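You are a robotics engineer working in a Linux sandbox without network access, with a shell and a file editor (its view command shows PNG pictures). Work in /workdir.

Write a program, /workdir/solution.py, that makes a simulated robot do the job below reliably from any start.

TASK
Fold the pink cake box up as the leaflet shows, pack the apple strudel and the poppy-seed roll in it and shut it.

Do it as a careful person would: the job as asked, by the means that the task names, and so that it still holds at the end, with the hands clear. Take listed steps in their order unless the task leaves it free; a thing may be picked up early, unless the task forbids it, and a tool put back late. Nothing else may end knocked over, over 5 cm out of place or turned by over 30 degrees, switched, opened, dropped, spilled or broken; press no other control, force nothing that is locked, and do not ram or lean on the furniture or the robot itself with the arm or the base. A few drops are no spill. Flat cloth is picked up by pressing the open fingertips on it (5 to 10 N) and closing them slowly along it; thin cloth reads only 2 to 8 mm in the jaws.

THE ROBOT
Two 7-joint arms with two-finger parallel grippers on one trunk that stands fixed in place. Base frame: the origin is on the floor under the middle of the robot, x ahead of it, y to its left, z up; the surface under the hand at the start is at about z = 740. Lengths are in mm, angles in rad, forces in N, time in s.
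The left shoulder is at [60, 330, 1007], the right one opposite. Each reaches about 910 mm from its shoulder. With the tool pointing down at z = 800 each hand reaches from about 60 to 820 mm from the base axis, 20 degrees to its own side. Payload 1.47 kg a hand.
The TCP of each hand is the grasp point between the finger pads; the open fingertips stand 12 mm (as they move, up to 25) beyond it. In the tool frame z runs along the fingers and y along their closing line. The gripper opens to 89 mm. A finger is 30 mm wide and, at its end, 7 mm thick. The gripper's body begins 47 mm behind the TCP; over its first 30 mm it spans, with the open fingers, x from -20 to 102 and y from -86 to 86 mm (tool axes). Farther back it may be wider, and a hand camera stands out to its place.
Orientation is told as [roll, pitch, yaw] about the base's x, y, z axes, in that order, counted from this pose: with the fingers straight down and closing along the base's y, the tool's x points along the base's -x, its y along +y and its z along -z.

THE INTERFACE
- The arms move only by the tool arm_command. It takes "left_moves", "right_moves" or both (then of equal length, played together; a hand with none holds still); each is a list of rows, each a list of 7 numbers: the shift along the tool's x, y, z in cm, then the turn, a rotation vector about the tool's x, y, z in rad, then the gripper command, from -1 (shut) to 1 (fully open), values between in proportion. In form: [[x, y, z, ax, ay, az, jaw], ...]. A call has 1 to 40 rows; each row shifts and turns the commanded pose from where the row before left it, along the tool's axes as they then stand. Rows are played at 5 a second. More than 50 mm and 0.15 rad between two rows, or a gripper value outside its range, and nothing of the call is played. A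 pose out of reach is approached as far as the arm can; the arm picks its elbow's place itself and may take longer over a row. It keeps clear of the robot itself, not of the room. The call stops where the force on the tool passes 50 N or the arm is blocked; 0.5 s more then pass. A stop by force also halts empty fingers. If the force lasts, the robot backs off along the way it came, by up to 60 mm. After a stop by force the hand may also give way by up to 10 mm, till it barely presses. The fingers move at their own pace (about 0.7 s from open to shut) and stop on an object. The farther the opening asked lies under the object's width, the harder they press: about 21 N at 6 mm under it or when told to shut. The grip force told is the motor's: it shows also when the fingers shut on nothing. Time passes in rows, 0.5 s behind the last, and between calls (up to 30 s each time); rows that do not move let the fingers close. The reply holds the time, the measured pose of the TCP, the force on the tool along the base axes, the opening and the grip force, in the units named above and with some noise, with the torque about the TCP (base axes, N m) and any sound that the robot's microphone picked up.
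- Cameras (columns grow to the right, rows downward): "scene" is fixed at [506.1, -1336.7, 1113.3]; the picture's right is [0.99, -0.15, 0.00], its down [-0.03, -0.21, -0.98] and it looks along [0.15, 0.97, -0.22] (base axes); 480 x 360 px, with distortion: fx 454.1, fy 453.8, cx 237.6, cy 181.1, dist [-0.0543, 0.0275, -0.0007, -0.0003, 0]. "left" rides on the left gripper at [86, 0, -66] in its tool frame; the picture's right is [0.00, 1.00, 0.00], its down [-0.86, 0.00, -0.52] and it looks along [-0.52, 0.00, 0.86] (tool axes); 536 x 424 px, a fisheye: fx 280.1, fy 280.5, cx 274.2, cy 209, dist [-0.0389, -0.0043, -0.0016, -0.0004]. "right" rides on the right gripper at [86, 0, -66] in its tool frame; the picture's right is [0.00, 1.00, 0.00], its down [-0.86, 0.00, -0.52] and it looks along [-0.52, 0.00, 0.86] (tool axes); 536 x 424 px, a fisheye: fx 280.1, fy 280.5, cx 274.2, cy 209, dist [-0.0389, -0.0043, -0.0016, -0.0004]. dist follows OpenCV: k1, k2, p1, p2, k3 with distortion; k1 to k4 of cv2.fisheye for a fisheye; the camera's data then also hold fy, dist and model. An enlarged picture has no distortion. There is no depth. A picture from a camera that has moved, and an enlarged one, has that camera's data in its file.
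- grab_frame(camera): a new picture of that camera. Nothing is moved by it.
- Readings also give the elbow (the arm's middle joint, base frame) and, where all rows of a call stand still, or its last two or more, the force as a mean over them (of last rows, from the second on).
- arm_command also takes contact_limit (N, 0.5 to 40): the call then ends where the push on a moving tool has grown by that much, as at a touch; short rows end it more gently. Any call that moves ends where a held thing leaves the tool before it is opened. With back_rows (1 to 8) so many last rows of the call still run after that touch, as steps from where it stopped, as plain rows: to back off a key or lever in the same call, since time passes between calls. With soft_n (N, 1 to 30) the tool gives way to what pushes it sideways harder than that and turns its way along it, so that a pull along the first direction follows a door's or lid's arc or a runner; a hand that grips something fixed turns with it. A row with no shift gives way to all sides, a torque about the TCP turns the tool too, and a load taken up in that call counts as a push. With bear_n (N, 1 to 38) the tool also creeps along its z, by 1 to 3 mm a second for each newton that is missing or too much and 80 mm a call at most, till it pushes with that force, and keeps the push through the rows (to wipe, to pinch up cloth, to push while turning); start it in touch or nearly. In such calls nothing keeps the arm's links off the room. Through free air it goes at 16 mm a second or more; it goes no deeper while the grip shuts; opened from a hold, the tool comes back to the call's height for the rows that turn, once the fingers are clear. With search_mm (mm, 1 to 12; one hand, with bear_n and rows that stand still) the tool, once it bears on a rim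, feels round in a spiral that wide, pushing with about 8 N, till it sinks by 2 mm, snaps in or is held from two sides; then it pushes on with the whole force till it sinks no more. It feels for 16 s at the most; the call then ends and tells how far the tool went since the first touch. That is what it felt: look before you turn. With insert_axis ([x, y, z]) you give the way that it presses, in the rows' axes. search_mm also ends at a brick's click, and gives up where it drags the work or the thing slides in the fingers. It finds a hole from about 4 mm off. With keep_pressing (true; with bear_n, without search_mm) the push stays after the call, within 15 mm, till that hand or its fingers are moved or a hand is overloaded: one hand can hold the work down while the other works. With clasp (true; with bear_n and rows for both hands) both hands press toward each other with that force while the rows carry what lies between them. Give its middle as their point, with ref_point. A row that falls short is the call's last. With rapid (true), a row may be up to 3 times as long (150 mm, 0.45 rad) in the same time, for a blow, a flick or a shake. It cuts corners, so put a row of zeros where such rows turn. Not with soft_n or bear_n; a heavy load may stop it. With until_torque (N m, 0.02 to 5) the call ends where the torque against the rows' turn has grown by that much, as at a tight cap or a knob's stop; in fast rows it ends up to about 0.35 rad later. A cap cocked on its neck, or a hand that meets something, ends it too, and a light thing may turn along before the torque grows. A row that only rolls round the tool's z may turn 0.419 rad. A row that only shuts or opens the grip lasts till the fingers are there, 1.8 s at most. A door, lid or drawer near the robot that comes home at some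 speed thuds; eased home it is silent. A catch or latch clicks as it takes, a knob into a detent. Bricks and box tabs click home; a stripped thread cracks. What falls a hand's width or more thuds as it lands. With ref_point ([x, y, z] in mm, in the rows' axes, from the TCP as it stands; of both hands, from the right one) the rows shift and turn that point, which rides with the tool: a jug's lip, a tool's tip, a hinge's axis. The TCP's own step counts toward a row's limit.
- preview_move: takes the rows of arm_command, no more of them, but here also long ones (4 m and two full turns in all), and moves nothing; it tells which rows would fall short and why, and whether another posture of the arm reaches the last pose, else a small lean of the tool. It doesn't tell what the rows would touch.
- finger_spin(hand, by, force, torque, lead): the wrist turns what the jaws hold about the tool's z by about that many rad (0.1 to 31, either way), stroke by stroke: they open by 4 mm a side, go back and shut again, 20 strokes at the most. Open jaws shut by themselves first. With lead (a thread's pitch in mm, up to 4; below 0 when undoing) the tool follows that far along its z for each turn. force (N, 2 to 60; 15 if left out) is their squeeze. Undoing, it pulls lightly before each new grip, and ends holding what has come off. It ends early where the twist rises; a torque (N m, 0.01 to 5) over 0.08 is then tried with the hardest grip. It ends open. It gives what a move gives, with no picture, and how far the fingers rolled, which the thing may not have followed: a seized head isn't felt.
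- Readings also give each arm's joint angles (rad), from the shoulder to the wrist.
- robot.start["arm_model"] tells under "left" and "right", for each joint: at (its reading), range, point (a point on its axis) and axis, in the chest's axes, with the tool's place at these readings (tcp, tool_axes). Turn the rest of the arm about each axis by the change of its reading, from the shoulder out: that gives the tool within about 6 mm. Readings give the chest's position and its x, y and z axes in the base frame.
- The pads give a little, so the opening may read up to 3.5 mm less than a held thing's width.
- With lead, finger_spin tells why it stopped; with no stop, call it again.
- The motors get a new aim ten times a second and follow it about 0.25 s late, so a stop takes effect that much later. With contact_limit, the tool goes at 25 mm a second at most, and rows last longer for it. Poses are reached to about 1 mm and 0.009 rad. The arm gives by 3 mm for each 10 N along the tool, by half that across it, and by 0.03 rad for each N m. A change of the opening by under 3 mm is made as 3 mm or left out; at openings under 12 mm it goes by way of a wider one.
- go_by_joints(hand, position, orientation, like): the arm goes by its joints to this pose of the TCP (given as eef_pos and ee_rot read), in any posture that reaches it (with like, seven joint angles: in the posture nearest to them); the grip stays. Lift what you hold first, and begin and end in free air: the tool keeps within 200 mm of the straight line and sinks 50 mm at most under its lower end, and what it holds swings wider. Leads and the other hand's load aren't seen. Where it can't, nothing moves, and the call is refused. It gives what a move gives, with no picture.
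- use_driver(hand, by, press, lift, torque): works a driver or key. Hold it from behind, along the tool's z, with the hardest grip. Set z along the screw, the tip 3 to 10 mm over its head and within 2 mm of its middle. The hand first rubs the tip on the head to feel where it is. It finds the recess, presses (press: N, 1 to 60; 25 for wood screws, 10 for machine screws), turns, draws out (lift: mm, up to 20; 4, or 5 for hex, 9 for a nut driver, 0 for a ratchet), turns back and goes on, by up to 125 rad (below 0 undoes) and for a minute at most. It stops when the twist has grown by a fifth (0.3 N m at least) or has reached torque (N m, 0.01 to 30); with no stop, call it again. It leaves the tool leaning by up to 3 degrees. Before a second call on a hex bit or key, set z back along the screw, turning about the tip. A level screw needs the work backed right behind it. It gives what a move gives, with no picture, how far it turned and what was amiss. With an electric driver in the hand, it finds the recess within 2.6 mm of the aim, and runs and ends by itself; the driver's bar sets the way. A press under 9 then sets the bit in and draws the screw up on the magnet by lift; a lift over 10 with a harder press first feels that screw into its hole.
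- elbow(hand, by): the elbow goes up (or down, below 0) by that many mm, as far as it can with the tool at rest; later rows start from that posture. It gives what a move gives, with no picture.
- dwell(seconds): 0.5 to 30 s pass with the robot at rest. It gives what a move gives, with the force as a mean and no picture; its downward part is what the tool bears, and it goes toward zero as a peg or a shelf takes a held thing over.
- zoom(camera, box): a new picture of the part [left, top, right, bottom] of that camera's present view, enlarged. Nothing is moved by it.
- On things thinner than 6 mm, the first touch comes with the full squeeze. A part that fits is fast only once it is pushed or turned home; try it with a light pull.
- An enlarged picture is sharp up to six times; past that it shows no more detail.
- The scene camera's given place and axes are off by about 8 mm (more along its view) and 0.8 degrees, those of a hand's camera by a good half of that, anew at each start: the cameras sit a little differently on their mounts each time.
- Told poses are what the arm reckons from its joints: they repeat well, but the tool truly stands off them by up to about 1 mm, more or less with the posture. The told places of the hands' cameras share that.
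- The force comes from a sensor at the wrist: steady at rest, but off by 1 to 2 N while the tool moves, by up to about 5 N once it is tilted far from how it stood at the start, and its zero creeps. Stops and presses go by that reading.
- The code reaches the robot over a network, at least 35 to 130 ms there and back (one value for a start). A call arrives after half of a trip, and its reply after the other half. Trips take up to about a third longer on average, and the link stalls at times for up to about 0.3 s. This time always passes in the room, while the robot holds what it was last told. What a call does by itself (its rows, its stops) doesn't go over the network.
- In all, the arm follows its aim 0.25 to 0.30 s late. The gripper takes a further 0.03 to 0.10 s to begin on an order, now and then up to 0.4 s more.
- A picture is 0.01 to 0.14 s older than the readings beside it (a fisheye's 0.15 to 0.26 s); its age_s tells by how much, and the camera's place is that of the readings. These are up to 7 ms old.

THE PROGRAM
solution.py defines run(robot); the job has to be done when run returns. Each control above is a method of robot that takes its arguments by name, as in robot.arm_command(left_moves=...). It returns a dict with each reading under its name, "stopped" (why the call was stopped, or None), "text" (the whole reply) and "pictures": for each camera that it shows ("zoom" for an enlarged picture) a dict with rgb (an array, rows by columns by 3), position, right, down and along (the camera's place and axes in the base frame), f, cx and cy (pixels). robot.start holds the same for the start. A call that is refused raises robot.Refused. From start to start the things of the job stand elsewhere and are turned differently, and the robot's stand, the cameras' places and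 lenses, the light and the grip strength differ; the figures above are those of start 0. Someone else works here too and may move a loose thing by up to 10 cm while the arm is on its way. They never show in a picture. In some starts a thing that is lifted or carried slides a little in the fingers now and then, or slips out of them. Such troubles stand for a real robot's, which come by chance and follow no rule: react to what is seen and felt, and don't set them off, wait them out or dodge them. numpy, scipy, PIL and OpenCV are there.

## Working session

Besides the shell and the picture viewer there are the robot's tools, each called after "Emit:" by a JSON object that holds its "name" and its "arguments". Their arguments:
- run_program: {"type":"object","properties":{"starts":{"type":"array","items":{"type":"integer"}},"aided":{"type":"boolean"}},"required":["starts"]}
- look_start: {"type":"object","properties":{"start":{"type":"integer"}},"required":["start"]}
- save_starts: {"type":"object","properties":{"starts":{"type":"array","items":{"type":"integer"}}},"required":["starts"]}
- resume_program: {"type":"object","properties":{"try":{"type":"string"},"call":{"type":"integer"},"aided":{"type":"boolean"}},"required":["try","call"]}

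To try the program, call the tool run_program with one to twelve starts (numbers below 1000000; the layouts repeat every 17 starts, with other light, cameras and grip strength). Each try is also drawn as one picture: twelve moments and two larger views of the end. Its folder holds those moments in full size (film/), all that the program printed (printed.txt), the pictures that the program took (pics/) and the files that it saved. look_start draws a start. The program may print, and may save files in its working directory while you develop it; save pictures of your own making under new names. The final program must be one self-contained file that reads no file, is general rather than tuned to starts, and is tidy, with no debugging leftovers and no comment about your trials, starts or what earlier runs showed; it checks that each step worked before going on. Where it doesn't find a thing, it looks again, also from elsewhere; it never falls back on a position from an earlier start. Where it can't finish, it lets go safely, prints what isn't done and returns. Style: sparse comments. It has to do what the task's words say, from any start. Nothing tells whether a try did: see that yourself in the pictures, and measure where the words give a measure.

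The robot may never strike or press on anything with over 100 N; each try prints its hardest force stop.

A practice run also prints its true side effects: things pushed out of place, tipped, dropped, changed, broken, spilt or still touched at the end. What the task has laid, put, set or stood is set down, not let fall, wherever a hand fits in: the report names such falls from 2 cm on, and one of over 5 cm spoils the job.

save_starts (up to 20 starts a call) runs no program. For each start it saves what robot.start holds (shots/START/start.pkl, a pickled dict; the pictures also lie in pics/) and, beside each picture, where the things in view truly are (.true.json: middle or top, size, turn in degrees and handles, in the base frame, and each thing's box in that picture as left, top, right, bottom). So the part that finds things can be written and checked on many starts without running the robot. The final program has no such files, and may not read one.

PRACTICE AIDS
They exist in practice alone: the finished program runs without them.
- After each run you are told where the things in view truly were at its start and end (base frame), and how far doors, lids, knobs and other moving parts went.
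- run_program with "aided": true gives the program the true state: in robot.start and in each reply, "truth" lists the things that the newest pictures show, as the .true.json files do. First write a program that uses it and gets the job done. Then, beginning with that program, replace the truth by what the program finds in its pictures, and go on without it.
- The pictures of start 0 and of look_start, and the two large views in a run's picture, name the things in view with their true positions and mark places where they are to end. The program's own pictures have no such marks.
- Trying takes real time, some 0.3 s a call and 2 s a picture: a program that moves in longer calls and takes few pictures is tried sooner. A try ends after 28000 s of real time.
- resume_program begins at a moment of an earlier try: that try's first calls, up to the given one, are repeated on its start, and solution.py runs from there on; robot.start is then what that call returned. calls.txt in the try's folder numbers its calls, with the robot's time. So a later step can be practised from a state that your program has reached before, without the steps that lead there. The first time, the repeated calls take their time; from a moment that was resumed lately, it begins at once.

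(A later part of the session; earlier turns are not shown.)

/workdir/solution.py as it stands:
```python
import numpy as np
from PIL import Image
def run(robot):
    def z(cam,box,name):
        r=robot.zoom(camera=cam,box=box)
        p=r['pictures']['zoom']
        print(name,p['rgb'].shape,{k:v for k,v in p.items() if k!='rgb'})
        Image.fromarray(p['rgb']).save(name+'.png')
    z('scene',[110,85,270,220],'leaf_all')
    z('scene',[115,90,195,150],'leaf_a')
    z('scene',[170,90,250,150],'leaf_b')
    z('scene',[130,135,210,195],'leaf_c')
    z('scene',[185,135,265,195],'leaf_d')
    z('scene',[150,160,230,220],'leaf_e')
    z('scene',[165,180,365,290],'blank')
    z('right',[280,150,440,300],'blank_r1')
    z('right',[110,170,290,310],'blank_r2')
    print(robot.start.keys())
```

View /workdir/my/leaf.png

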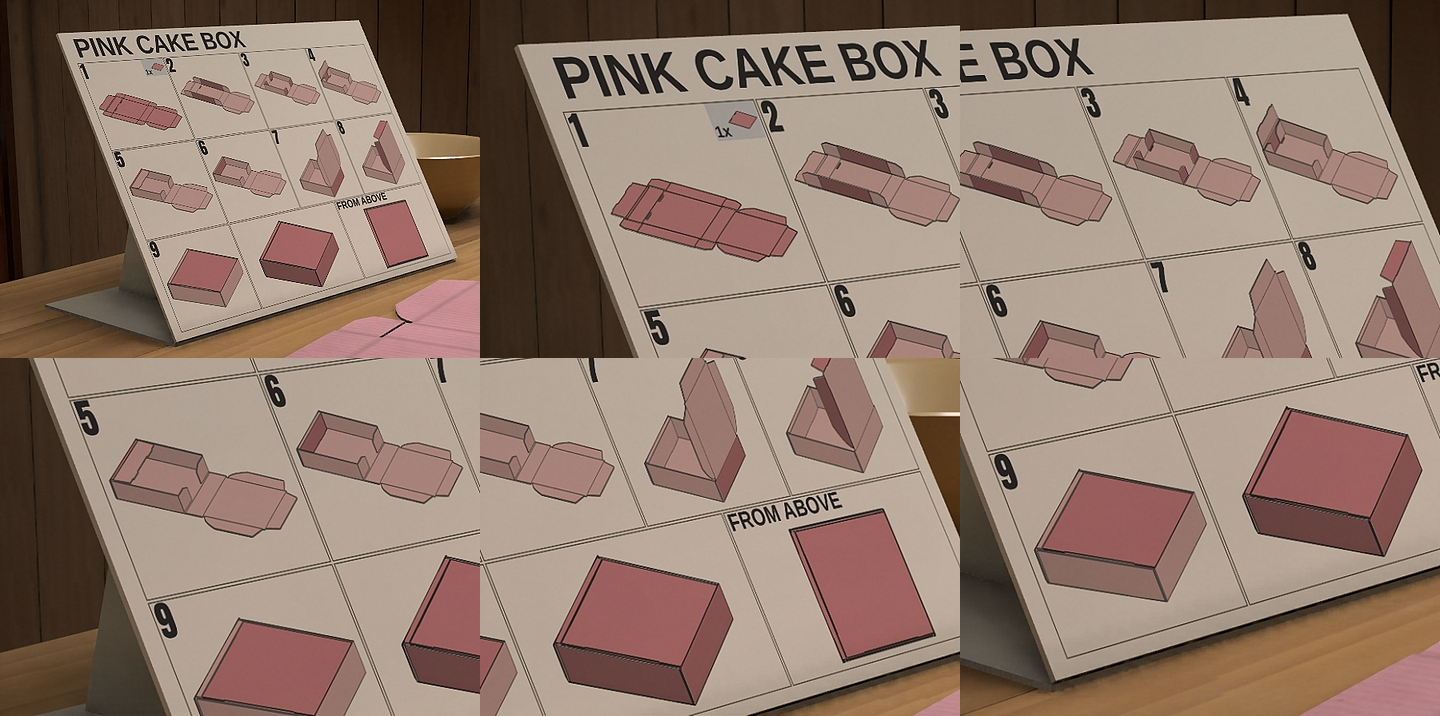

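View /workdir/my/blank.png

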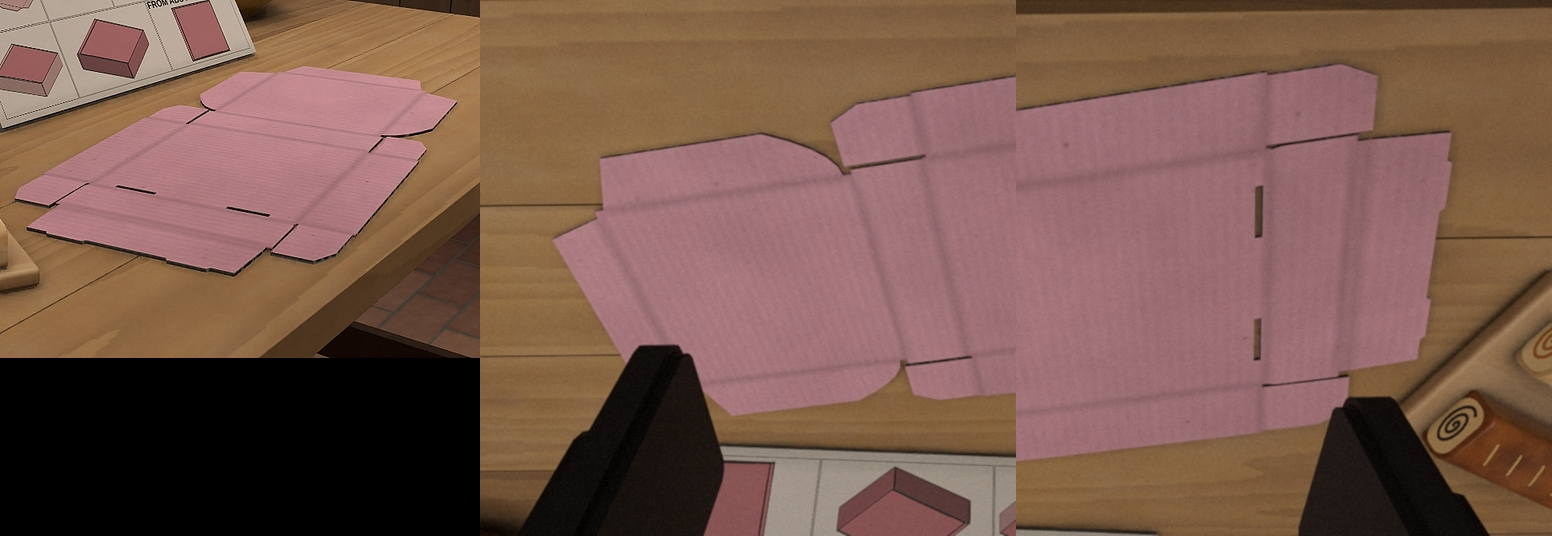

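```bash
cd /workdir; cat > my/geo.py <<'E'
import json,numpy as np,collections
D=collections.defaultdict(list)
for i in range(17):
    T={}
    for c in ['scene','left','right']:
        for t in json.load(open(f'shots/{i}/pics/000_{c}.true.json'))['things']: T[t['name']]=t
    b=T['pink cake box']; c=np.array(b['centre']); 
    far=[t for n,t in T.items() if n in('pink cake box lid flap','pink cake box lid')]
    if far:
        f=max(far,key=lambda t:np.linalg.norm(np.array(t['pivot'])-c)); d=c-np.array(f['pivot']); 
        psi=np.arctan2(d[1],d[0])-np.pi/2
    else: psi=np.radians(b['yaw']-180)
    R=np.array([[np.cos(psi),-np.sin(psi),0],[np.sin(psi),np.cos(psi),0],[0,0,1]])
    for n,t in T.items():
        if n.startswith('pink cake box ') and 'pivot' in t:
            D[n].append(np.r_[R.T@(np.array(t['pivot'])-c),R.T@(np.array(t['centre'])-c)])
np.set_printoptions(precision=1,suppress=True)
for n,v in D.items(): print(n,len(v),np.mean(v,0),np.std(v,0).max().round(2))
E
python3 my/geo.py
cat > my/lib0.py <<'E'
import numpy as np, time
from PIL import Image
from scipy.spatial.transform import Rotation as Rot
np.set_printoptions(precision=1,suppress=True,linewidth=200)
R0=np.diag([-1.,1,-1])
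def Rx(a): return Rot.from_rotvec([np.radians(a),0,0]).as_matrix()
def Ry(a): return Rot.from_rotvec([0,np.radians(a),0]).as_matrix()
def Rz(a): return Rot.from_rotvec([0,0,np.radians(a)]).as_matrix()
class Bot:
    def __init__(s,robot):
        s.r=robot; s.last=robot.start; s.T={}; s.cmd={}; s.jaw={}
        s.note(robot.start)
        for h in('left','right'):
            s.cmd[h]=s.pose(h); s.jaw[h]=np.clip(s.last[h+'_gripper_width']/44.5-1,-1,1)
    def note(s,r):
        if 'left_eef_pos' in r: s.last=r
        for t in r.get('truth',[]) or []: s.T[t['name'].replace('pink cake box ','')]=t
        return r
    def pose(s,h):
        return np.array(s.last[h+'_eef_pos'],float),Rot.from_euler('xyz',s.last[h+'_ee_rot']).as_matrix()@R0
    def rows(s,h,way,n):
        p,R=s.cmd[h]; out=[]
        for (q,Q,j),k in zip(way,n):
            dv=Rot.from_matrix(R.T@Q).as_rotvec()/k; dp=(q-p)/k
            for i in range(k):
                out.append([*(R.T@dp/10),*dv,j]); R=R@Rot.from_rotvec(dv).as_matrix()
            p,R=q,Q
        return out
    def go(s,left=None,right=None,step=40,turn=0.13,**kw):
        W={h:w if isinstance(w,list) else [w] for h,w in(('left',left),('right',right)) if w is not None}
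        m=max(len(w) for w in W.values()); n=np.ones(m,int)
        for h,w in W.items():
            p,R=s.cmd[h]; j=s.jaw[h]; full=[]
            for i in range(m):
                x=w[min(i,len(w)-1)]
                q=p if x[0] is None else np.array(x[0],float); Q=R if len(x)<2 or x[1] is None else x[1]
                if len(x)>2 and x[2] is not None: j=float(np.clip(x[2]/44.5-1,-1,1))
                n[i]=max(n[i],np.ceil(np.linalg.norm(q-p)/step),np.ceil(Rot.from_matrix(R.T@Q).magnitude()/turn))
                full.append((q,Q,j)); p,R=q,Q
            W[h]=full
        rows={h:s.rows(h,w,n) for h,w in W.items()}
        for i in range(0,n.sum(),40):
            r=s.note(s.r.arm_command(**{h+'_moves':[[float(v) for v in x] for x in rw[i:i+40]] for h,rw in rows.items()},**kw))
            if r['stopped']: break
        for h,w in W.items():
            s.jaw[h]=w[-1][2]
            s.cmd[h]=s.pose(h) if r['stopped'] or 'bear_n' in kw or 'soft_n' in kw else w[-1][:2]
        return r
    def shot(s,cam,name,box=None):
        r=s.note(s.r.grab_frame(camera=cam) if box is None else s.r.zoom(camera=cam,box=[int(v) for v in box]))
        p=r['pictures'][cam if box is None else 'zoom']
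        if name: Image.fromarray(p['rgb']).save(name+'.png')
        return p
    def frame(s):
        b=s.T['pink cake box']; c=np.array(b['centre'],float); c[2]=740
        s.c=c; s.psi=(b['yaw']+360)%360-180; s.B=Rz(s.psi)
    def P(s,*v): return s.c+s.B@np.array(v,float)
    def angles(s):
        return ' '.join(f"{n}={t['now']:.0f}" for n,t in s.T.items() if 'now' in t and abs(t['now'])>0.5)+f" | box {s.T['pink cake box']['centre']} {s.T['pink cake box']['yaw']} tilt {s.T['pink cake box']['tilt']}"
    def st(s,h):
        p,R=s.pose(h)
        return f"{h[0]} t={s.last['time']} p={s.B.T@(p-s.c)} err={s.B.T@(p-s.cmd[h][0])} F={s.B.T@np.array(s.last[h+'_ft_force'])} w={s.last[h+'_gripper_width']} {s.last['stopped'] or ''}"
E
cat my/lib0.py > solution.py; cat >> solution.py <<'E'
def run(robot):
    b=Bot(robot); b.frame()
    t=time.time()
    r=b.go(left=([400,400,1000],),right=(b.P(-20,60,200),b.B@Ry(25)@R0))
    print(time.time()-t,r['text'],r.keys(),r['pictures'].keys())
    b.shot('right','r1')
    b.shot('right','z1',[130,20,400,290])
    r=b.go(right=(b.P(-20,-240,200),))
    b.shot('right','r2')
    b.shot('right','z2',[130,20,400,290])
    r=b.go(right=(b.P(0,0,40),b.B@R0,0)); print(b.st('right'))
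    r=b.go(right=(b.P(0,0,5),),contact_limit=3,step=3); print(r['text'],b.st('right'))
    r=b.go(right=(None,)); print(b.st('right'))
    r=b.go(right=(b.P(0,0,40),)); print(b.st('right'))
    r=b.go(right=(b.P(0,300,40),)); print(b.st('right'))
    b.shot('right','r3')
    b.shot('scene','s3')
    print(time.time()-t)
E
```

```text
pink cake box right front ear 17 [-116.    93.3    0.  -115.5  122.5    0. ] 0.49
pink cake box right back ear 16 [-116.3  -93.2    0.  -115.6 -120.3    0. ] 0.47
pink cake box right side 16 [ -91.4    0.1    0.  -115.5    0.1    0. ] 0.51
pink cake box inner wall 11 [  0.4 151.4   0.    0.2 175.    0. ] 0.62
pink cake box right lid wing 15 [ -87.5 -236.1    0.  -106.3 -239.3    0. ] 0.77
pink cake box wall top 13 [  0.1 144.7   0.    0.2 148.    0. ] 0.58
pink cake box front wall 16 [  0.1  96.7   0.    0.2 120.9   0. ] 0.51
pink cake box back wall 16 [  -0.1  -96.7    0.    -0.  -120.9    0. ] 0.5
pink cake box lid 13 [   0.1 -144.6    0.    -0.1 -236.2    0. ] 0.33
pink cake box left back ear 9 [ 116.1  -93.2    0.   115.4 -120.4    0. ] 0.42
pink cake box lid flap 4 [  -0.  -327.5    0.     0.3 -347.3    0. ] 0.45
pink cake box left side 8 [ 91.7  -0.    0.  115.8  -0.1   0. ] 0.4
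pink cake box left front ear 3 [116.8  93.2   0.  115.7 122.2   0. ] 0.61
pink cake box left lid wing 4 [  86.6 -236.6    0.   105.7 -239.5    0. ] 0.45
```

Emit:
{"name": "run_program", "arguments": {"starts": [2], "aided": true}}

```text
start 2: the program ran to its end; ended at 14 s after 13 calls; force stops 0; side effects: none; picture: runs/003_start2/film.png
truly, at the start (base frame, mm): pink cake box middle [652.0, -252.0, 741.0], turned 179.0 degrees; apple strudel middle [463.0, 154.0, 769.0], turned -11.0 degrees; pink cake box inside top [652.0, -254.0, 743.0], turned 179.0 degrees; poppy-seed roll middle [545.0, 138.0, 769.0], turned -11.0 degrees; cooling board middle [504.0, 146.0, 747.0], turned -11.0 degrees; pink cake box right back ear middle [534.0, -370.0, 741.0], turned to 0.0 degrees (shut 90.0, open 0.0); pink cake box right side middle [536.0, -250.0, 741.0], turned to 0.0 degrees (shut 90.0, open 0.0); pink cake box right lid wing middle [541.0, -489.0, 741.0], turned to 0.0 degrees (shut 90.0, open 0.0); pink cake box back wall middle [650.0, -373.0, 741.0], turned to -0.0 degrees (shut 90.0, open 0.0); pink cake box lid middle [647.0, -488.0, 741.0], turned to 0.0 degrees (shut 90.0, open 0.0); pink cake box right front ear middle [539.0, -127.0, 741.0], turned to -0.0 degrees (shut 90.0, open 0.0); pink cake box front wall middle [654.0, -131.0, 741.0], turned to -0.0 degrees (shut 90.0, open 0.0); pink cake box left back ear middle [765.0, -374.0, 741.0], turned to 0.0 degrees (shut 90.0, open 0.0); pink cake box inner wall middle [656.0, -77.0, 741.0], turned to 0.0 degrees (shut 90.0, open 0.0); pink cake box lid flap middle [645.0, -599.0, 741.0], turned to 0.0 degrees (shut 90.0, open 0.0); pink cake box wall top middle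 [655.0, -104.0, 741.0], turned to -0.0 degrees (shut 90.0, open 0.0)
truly, at the end (base frame, mm): pink cake box middle [652.0, -252.0, 741.0], turned 179.0 degrees; apple strudel middle [463.0, 154.0, 769.0], turned -11.0 degrees; pink cake box inside top [652.0, -254.0, 743.0], turned 179.0 degrees; poppy-seed roll middle [545.0, 138.0, 769.0], turned -11.0 degrees; pink cake box inner wall middle [656.0, -77.0, 742.0], turned to -0.0 degrees (shut 90.0, open 0.0); pink cake box wall top middle [655.0, -104.0, 742.0], turned to -0.0 degrees (shut 90.0, open 0.0); pink cake box front wall middle [655.0, -131.0, 742.0], turned to 0.0 degrees (shut 90.0, open 0.0); pink cake box right front ear middle [539.0, -127.0, 742.0], turned to 0.0 degrees (shut 90.0, open 0.0); pink cake box left front ear middle [770.0, -132.0, 742.0], turned to 0.0 degrees (shut 90.0, open 0.0); cooling board middle [504.0, 146.0, 747.0], turned -11.0 degrees; pink cake box right side middle [536.0, -250.0, 742.0], turned to 0.0 degrees (shut 90.0, open 0.0); pink cake box left side middle [768.0, -254.0, 741.0], turned to 0.0 degrees (shut 90.0, open 0.0); cake box leaflet middle [904.0, -171.0, 873.0], turned -86.0 degrees; leaven crock middle [960.0, 200.0, 821.0], turned -90.0 degrees; pink cake box back wall middle [650.0, -373.0, 742.0], turned to 0.0 degrees (shut 90.0, open 0.0); pink cake box right back ear middle [534.0, -370.0, 742.0], turned to 0.0 degrees (shut 90.0, open 0.0)
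truly, parts that move: pink cake box right back ear turns from 90 (shut) to 0 (open) degrees: 0 at the start, 0 to 0 on the way, 0 at the end; pink cake box right side turns from 90 (shut) to 0 (open) degrees: 0 at the start, 0 to 0 on the way, 0 at the end; pink cake box right lid wing turns from 90 (shut) to 0 (open) degrees: 0 at the start, 0 to 0 on the way, 0 at the end; pink cake box back wall turns from 90 (shut) to 0 (open) degrees: -0 at the start, -0 to -0 on the way, 0 at the end; pink cake box lid turns from 90 (shut) to 0 (open) degrees: 0 at the start, 0 to 0 on the way, -0 at the end; pink cake box right front ear turns from 90 (shut) to 0 (open) degrees: -0 at the start, -0 to -0 on the way, 0 at the end; pink cake box front wall turns from 90 (shut) to 0 (open) degrees: -0 at the start, -0 to -0 on the way, 0 at the end; pink cake box left back ear turns from 90 (shut) to 0 (open) degrees: 0 at the start, 0 to 0 on the way, 0 at the end
3.0, 939.3]
right_ee_rot: [0.001, 0.433, -0.019]
right_ft_force: [-0.1, -0.8, 0.4]
right_wrist_torque: [0.06, -0.03, -0.03]
right_gripper_width: 88.9
right_finger_force: 0.2
right_joint angles: [3.081, -1.222, -1.815, 0.475, -0.983, 2.157, -2.628]
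right_elbow: [342.0, -296.0, 1094.9]
left joints allow a turn about the tool's z of: [1.047, -6.283]
right joints allow a turn about the tool's z of: [0.0, 0.0]
chest position: [0.0, 0.0, 1007.1]
chest axes: [[1.0, 0.0, 0.0], [0.0, 1.0, 0.0001], [0.0, -0.0001, 1.0]] dict_keys(['stopped', 'text', 'time', 'left_eef_pos', 'left_ee_rot', 'left_ft_force', 'left_wrist_torque', 'left_gripper_width', 'left_finger_force', 'left_joint angles', 'left_elbow', 'right_eef_pos', 'right_ee_rot', 'right_ft_force', 'right_wrist_torque', 'right_gripper_width', 'right_finger_force', 'right_joint angles', 'right_elbow', "left joints allow a turn about the tool's z of", "right joints allow a turn about the tool's z of", 'chest position', 'chest axes', 'truth', 'pictures']) dict_keys([])
r t=8.4 p=[-0.5 18.6 39.9] err=[-0.5 18.6 -0.1] F=[0.6 0.  0.4] w=0.0 
time: 10.3
left_eef_pos: [399.3, 400.3, 999.9]
left_ee_rot: [0.002, 0.0, -0.002]
left_ft_force: [0.0, 0.3, -0.4]
left_wrist_torque: [-0.05, -0.01, 0.0]
left_gripper_width: 88.9
left_finger_force: 0.0
left_joint angles: [0.508, -0.546, -0.593, 2.361, -0.311, 1.262, -3.06]
left_elbow: [-26.1, 412.1, 1280.0]
right_eef_pos: [652.4, -234.1, 767.2]
right_ee_rot: [0.0, -0.003, -0.021]
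right_ft_force: [0.4, 0.3, 0.7]
right_wrist_torque: [-0.03, 0.05, 0.0]
right_gripper_width: 0.0
right_finger_force: 21.8
right_joint angles: [2.412, -1.726, -1.407, 1.574, -1.731, 1.731, -2.302]
right_elbow: [310.9, -485.0, 970.0]
right joints allow a turn about the tool's z of: [5.411, -0.698]
chest position: [0.0, 0.1, 1007.1]
chest axes: [[1.0, 0.0, 0.0], [0.0, 1.0, 0.0], [0.0, 0.0, 1.0]]
stopped in row 7 (right hand): the force on the tool changed by as much as was asked; the commanded pose now lies on the row's line, as far along as the tool got r t=10.3 p=[ 0.1 17.9 27.2] err=[0. 0. 0.] F=[0.4 0.3 0.7] w=0.0 stopped in row 7 (right hand): the force on the tool changed by as much as was asked; the commanded pose now lies on the row's line, as far along as the tool got
r t=11.1 p=[ 0.1 17.9 27.3] err=[0.  0.  0.1] F=[0.3 0.1 0.6] w=0.0 
r t=12.1 p=[-0.6  0.4 40.4] err=[-0.6  0.4  0.4] F=[0.5 0.  0. ] w=0.0 
r t=14.1 p=[ -0.5 254.3  39.2] err=[ -0.5 -45.7  -0.8] F=[ 0.1 -0.3  0. ] w=0.0 
13.69840145111084
```

```bash
cd /workdir; cat runs/003*/printed.txt | head -80; cat runs/003*/calls.txt | cut -c1-200; ls runs/003*/pics
```

```text
1.3612804412841797 time: 2.8
left_eef_pos: [399.5, 400.4, 999.8]
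left_ee_rot: [0.0, 0.0, -0.002]
left_ft_force: [0.3, 0.2, 0.3]
left_wrist_torque: [-0.05, 0.04, 0.0]
left_gripper_width: 88.9
left_finger_force: 0.1
left_joint angles: [0.51, -0.545, -0.593, 2.36, -0.311, 1.262, -3.06]
left_elbow: [-26.1, 412.2, 1280.0]
right_eef_pos: [631.3, -193.0, 939.3]
right_ee_rot: [0.001, 0.433, -0.019]
right_ft_force: [-0.1, -0.8, 0.4]
right_wrist_torque: [0.06, -0.03, -0.03]
right_gripper_width: 88.9
right_finger_force: 0.2
right_joint angles: [3.081, -1.222, -1.815, 0.475, -0.983, 2.157, -2.628]
right_elbow: [342.0, -296.0, 1094.9]
left joints allow a turn about the tool's z of: [1.047, -6.283]
right joints allow a turn about the tool's z of: [0.0, 0.0]
chest position: [0.0, 0.0, 1007.1]
chest axes: [[1.0, 0.0, 0.0], [0.0, 1.0, 0.0001], [0.0, -0.0001, 1.0]] dict_keys(['stopped', 'text', 'time', 'left_eef_pos', 'left_ee_rot', 'left_ft_force', 'left_wrist_torque', 'left_gripper_width', 'left_finger_force', 'left_joint angles', 'left_elbow', 'right_eef_pos', 'right_ee_rot', 'right_ft_force', 'right_wrist_torque', 'right_gripper_width', 'right_finger_force', 'right_joint angles', 'right_elbow', "left joints allow a turn about the tool's z of", "right joints allow a turn about the tool's z of", 'chest position', 'chest axes', 'truth', 'pictures']) dict_keys([])
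r t=8.4 p=[-0.5 18.6 39.9] err=[-0.5 18.6 -0.1] F=[0.6 0.  0.4] w=0.0 
time: 10.3
left_eef_pos: [399.3, 400.3, 999.9]
left_ee_rot: [0.002, 0.0, -0.002]
left_ft_force: [0.0, 0.3, -0.4]
left_wrist_torque: [-0.05, -0.01, 0.0]
left_gripper_width: 88.9
left_finger_force: 0.0
left_joint angles: [0.508, -0.546, -0.593, 2.361, -0.311, 1.262, -3.06]
left_elbow: [-26.1, 412.1, 1280.0]
right_eef_pos: [652.4, -234.1, 767.2]
right_ee_rot: [0.0, -0.003, -0.021]
right_ft_force: [0.4, 0.3, 0.7]
right_wrist_torque: [-0.03, 0.05, 0.0]
right_gripper_width: 0.0
right_finger_force: 21.8
right_joint angles: [2.412, -1.726, -1.407, 1.574, -1.731, 1.731, -2.302]
right_elbow: [310.9, -485.0, 970.0]
right joints allow a turn about the tool's z of: [5.411, -0.698]
chest position: [0.0, 0.1, 1007.1]
chest axes: [[1.0, 0.0, 0.0], [0.0, 1.0, 0.0], [0.0, 0.0, 1.0]]
stopped in row 7 (right hand): the force on the tool changed by as much as was asked; the commanded pose now lies on the row's line, as far along as the tool got r t=10.3 p=[ 0.1 17.9 27.2] err=[0. 0. 0.] F=[0.4 0.3 0.7] w=0.0 stopped in row 7 (right hand): the force on the tool changed by as much as was asked; the commanded pose now lies on the row's line, as far along as the tool got
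r t=11.1 p=[ 0.1 17.9 27.3] err=[0.  0.  0.1] F=[0.3 0.1 0.6] w=0.0 
r t=12.1 p=[-0.6  0.4 40.4] err=[-0.6  0.4  0.4] F=[0.5 0.  0. ] w=0.0 
r t=14.1 p=[ -0.5 254.3  39.2] err=[ -0.5 -45.7  -0.8] F=[ 0.1 -0.3  0. ] w=0.0 
13.69840145111084
1 2.8 s arm_command
2 2.8 s grab_frame
3 3.0 s zoom
4 5.7 s arm_command
5 5.8 s grab_frame
6 6.0 s zoom
7 8.4 s arm_command
8 10.3 s arm_command
9 11.1 s arm_command
10 12.1 s arm_command
11 14.1 s arm_command
12 14.1 s grab_frame
13 14.3 s grab_frame
000_left.json
000_left.png
000_right.json
000_right.png
000_scene.json
000_scene.png
002_right.json
002_right.png
003_zoom.json
003_zoom.png
006_right.json
006_right.png
007_zoom.json
007_zoom.png
014_right.json
014_right.png
015_scene.json
015_scene.png
```

```bash
cd /workdir; cat > my/mont.py <<'E'
import sys
from PIL import Image, ImageDraw
import os
out,cols=sys.argv[1],int(sys.argv[2]); fs=sys.argv[3:]
sc=float(os.environ.get('SC',1))
ims=[Image.open(f).convert('RGB') for f in fs]
ims=[i.resize((int(i.width*sc),int(i.height*sc)),Image.LANCZOS) for i in ims]
w=max(i.width for i in ims);h=max(i.height for i in ims)
M=Image.new('RGB',(w*cols,h*((len(ims)+cols-1)//cols)))
for k,i in enumerate(ims):
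    ImageDraw.Draw(i).text((3,3),os.path.basename(fs[k])[:-4],fill=(255,255,0))
    M.paste(i,((k%cols)*w,(k//cols)*h))
M.save(out)
E
cd runs/003*; python3 ../../my/mont.py ../../my/m.png 3 r1.png z1.png r2.png z2.png r3.png s3.png
```

```text
(no output)
```

View /workdir/my/m.png

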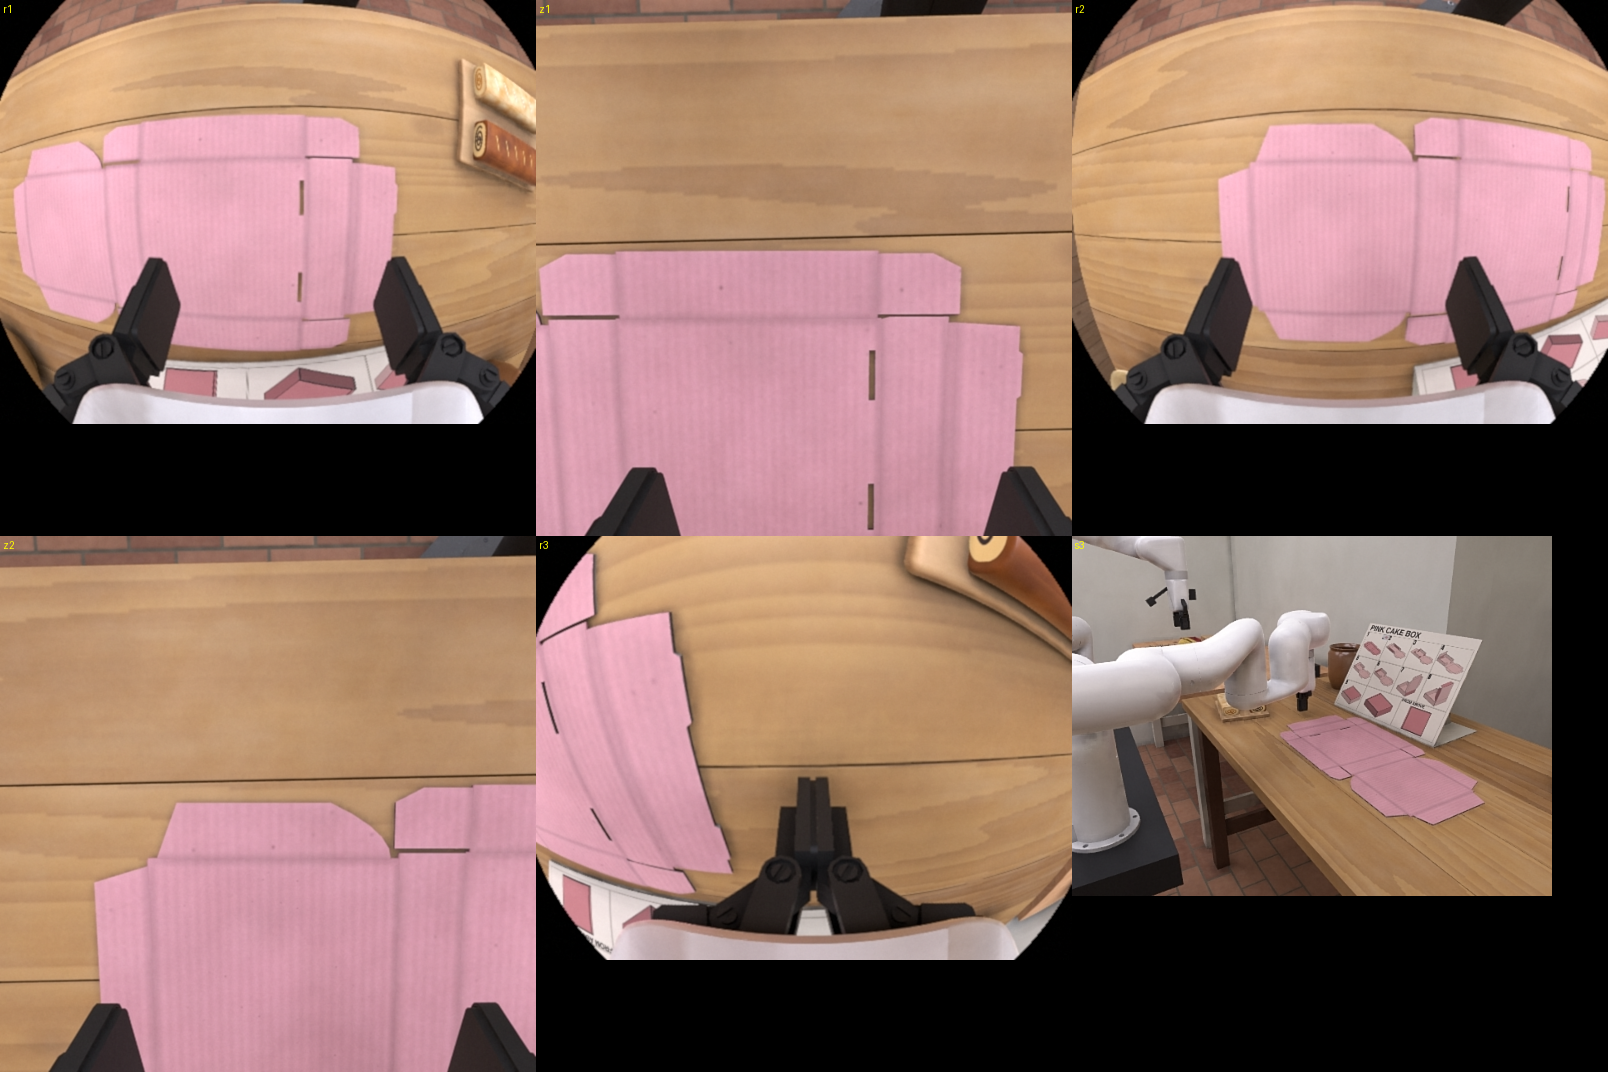

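```bash
cd /workdir; cat > my/cam.py <<'E'
import numpy as np, cv2, json
from PIL import Image
def load(f):
    c=json.load(open(f[:-4]+'.json')); c={k:(np.array(v) if isinstance(v,list) else v) for k,v in c.items()}
    c['rgb']=np.array(Image.open(f).convert('RGB')); return c
def project(c,P):
    d=np.asarray(P,float)-c['position']; x,y,z=d@c['right'],d@c['down'],d@c['along']
    m=c.get('model'); fy=c.get('fy',c['f'])
    if m=='fisheye':
        r=np.hypot(x,y)+1e-9; t=np.arctan2(r,z); k=c['dist']; t2=t*t
        s=t*(1+t2*(k[0]+t2*(k[1]+t2*(k[2]+t2*k[3]))))/r; u,v=x*s,y*s; bad=t>1.35
    else:
        bad=z<1; z=np.maximum(z,1); u,v=x/z,y/z
        if m=='radial':
            k1,k2,p1,p2,k3=c['dist']; r2=u*u+v*v; s=1+r2*(k1+r2*(k2+r2*k3)); bad|=r2>1
            u,v=u*s+2*p1*u*v+p2*(r2+2*u*u),v*s+p1*(r2+2*v*v)+2*p2*u*v
    out=np.stack([u*c['f']+c['cx'],v*fy+c['cy']],-1); out[bad]=-1e4
    return out
def rect(c,o,ex,ey,w,h):
    j,i=np.meshgrid(np.arange(w),np.arange(h))
    uv=project(c,np.array(o)+j[...,None]*np.array(ex)+i[...,None]*np.array(ey)).astype(np.float32)
    return cv2.remap(c['rgb'],uv[...,0],uv[...,1],cv2.INTER_CUBIC)
E
cat > my/r1.py <<'E'
import sys; sys.path.insert(0,'my')
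from cam import *
import glob
d=glob.glob('runs/003*')[0]+'/pics/'
psi=np.radians(-1.25); B=np.array([[np.cos(psi),-np.sin(psi),0],[np.sin(psi),np.cos(psi),0],[0,0,1]]); c0=np.array([652,-252,743.])
k=2.6
out=[]
for f in ['003_zoom.png','007_zoom.png']:
    c=load(d+f)
    im=rect(c,c0+B@[-150,-380,0],B[:,1]/k,B[:,0]/k,int(600*k),int(200*k))
    for y in range(-380,221,20):
        x=int((y+380)*k); cv2.line(im,(x,0),(x,12),(0,0,255),1); cv2.putText(im,str(y),(x-12,24),0,0.35,(0,0,255),1)
    for xx in range(-140,50,20):
        y=int((xx+150)*k); cv2.line(im,(0,y),(12,y),(0,0,255),1); cv2.putText(im,str(xx),(14,y+4),0,0.35,(0,0,255),1)
    out.append(im)
Image.fromarray(np.vstack(out)).save('my/m.png')
ims=[]
for s in range(17):
    L=[]
    for cam in ['right','left']:
        c=load(f'shots/{s}/pics/000_{cam}.png')
        L.append(rect(c,[1100,700,742],[0,-4,0],[-4,0,0],400,230))
    ys=700-4*np.arange(400); mid=(load(f'shots/{s}/pics/000_left.png')['position'][1]+load(f'shots/{s}/pics/000_right.png')['position'][1])/2
    im=np.where((ys>mid)[None,:,None],L[1],L[0]).copy()
    for x in (300,400,500,600,700,800): cv2.line(im,(0,(1100-x)//4),(10,(1100-x)//4),(0,255,0),1); cv2.putText(im,str(x),(12,(1100-x)//4+3),0,0.3,(0,255,0),1)
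    cv2.line(im,(175,0),(175,230),(0,255,0),1); cv2.putText(im,str(s),(5,15),0,0.5,(255,255,0),1)
    ims.append(im)
ims+= [ims[0]*0]*3
Image.fromarray(np.vstack([np.hstack(ims[i:i+4]) for i in range(0,20,4)])).save('my/m2.png')
E
python3 my/r1.py
```

```text
(no output)
```

View /workdir/my/m.png

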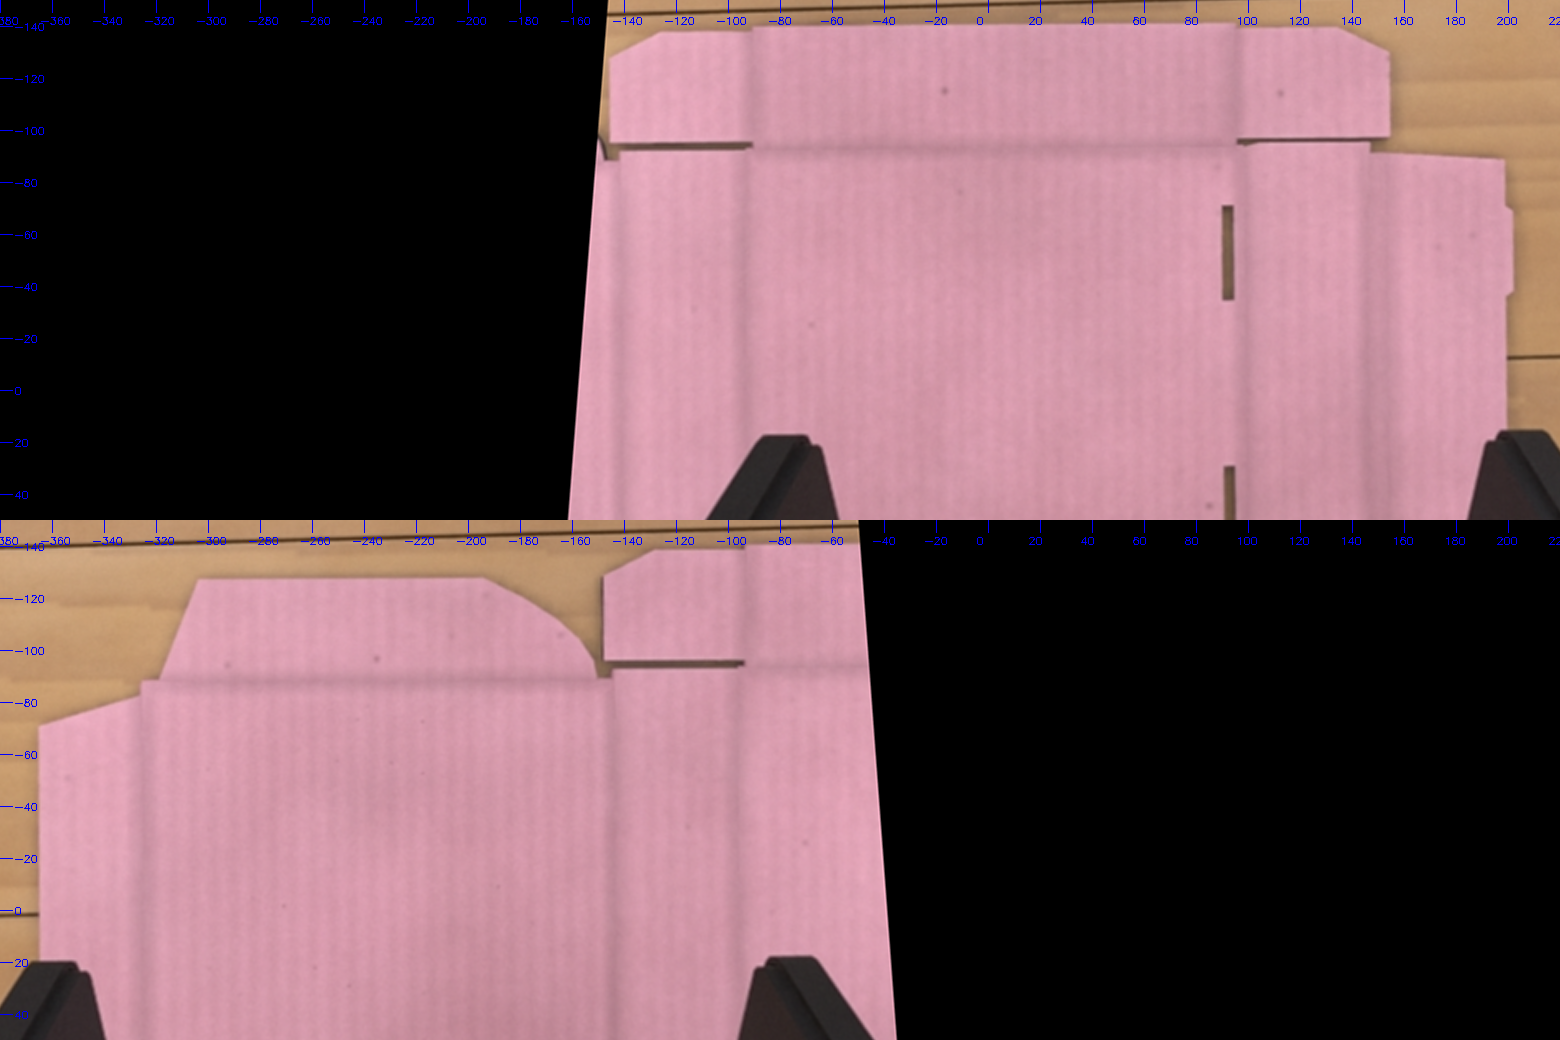

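View /workdir/my/m2.png

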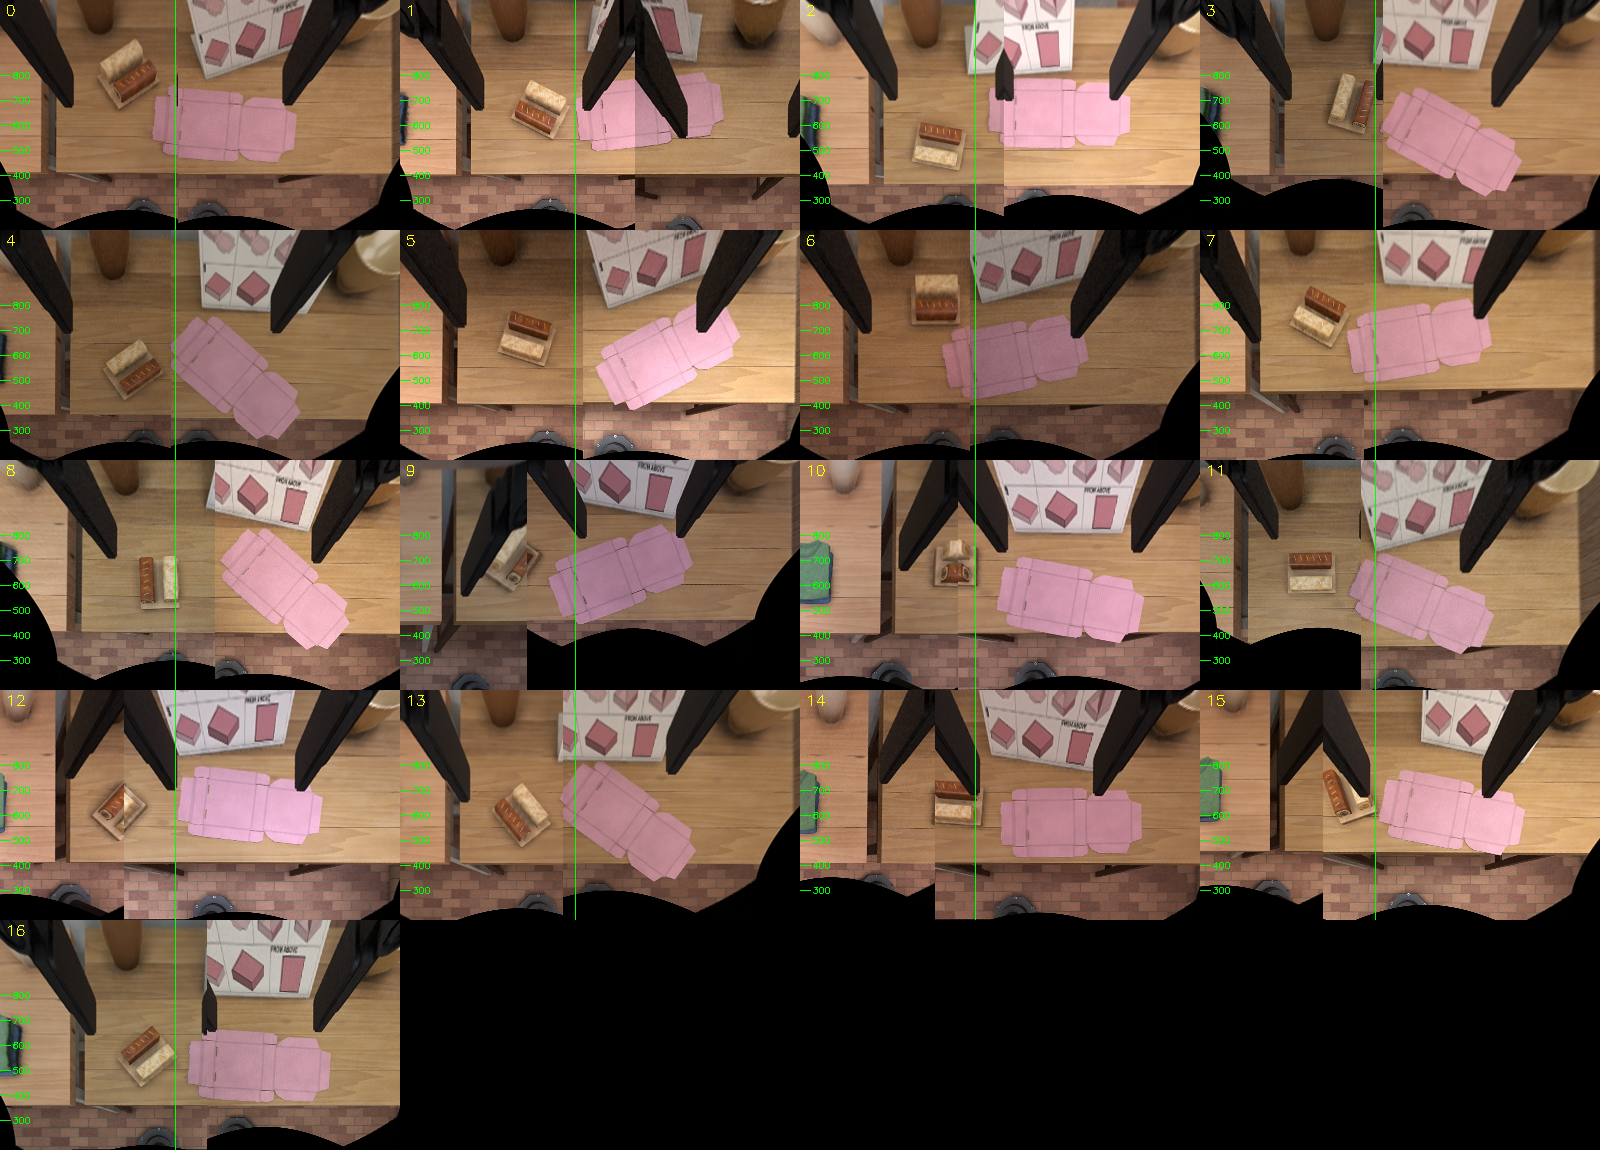

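```bash
cd /workdir; cat my/lib0.py > solution.py; cat >> solution.py <<'E'
def run(robot):
    b=Bot(robot); b.c=np.array([0,0,740.]); b.B=np.eye(3)
    b.go(right=([380,-200,900],R0,0))
    h='left'
    for name,R in(('y',Rz(90)@R0),('-x',R0)):
        b.go(left=([380,330,900],R,0))
        x=440
        for d in (3,8,14,20,26,32,38,44,50,56,62,70):
            z=740+24.4-d
            b.go(left=[([x-12,330,b.cmd[h][0][2] if d>3 else 900],),([x-12,330,z],)])
            b.go(left=([x+50,330,z],),contact_limit=3,step=4)
            x=b.pose(h)[0][0]
            print(name,d,b.st(h)[:90])
        b.go(left=[([x-20,330,z],),([x-20,330,900],)])
    b.go(left=([480,100,950],Rz(90)@R0,0),right=([480,-130,950],Rz(90)@Ry(0)@R0,0))
    b.shot('scene','s1')
    b.shot('scene','s2',[230,0,400,130])
    b.shot('left','l1');b.shot('right','r1')
E
```

```text
(no output)
```

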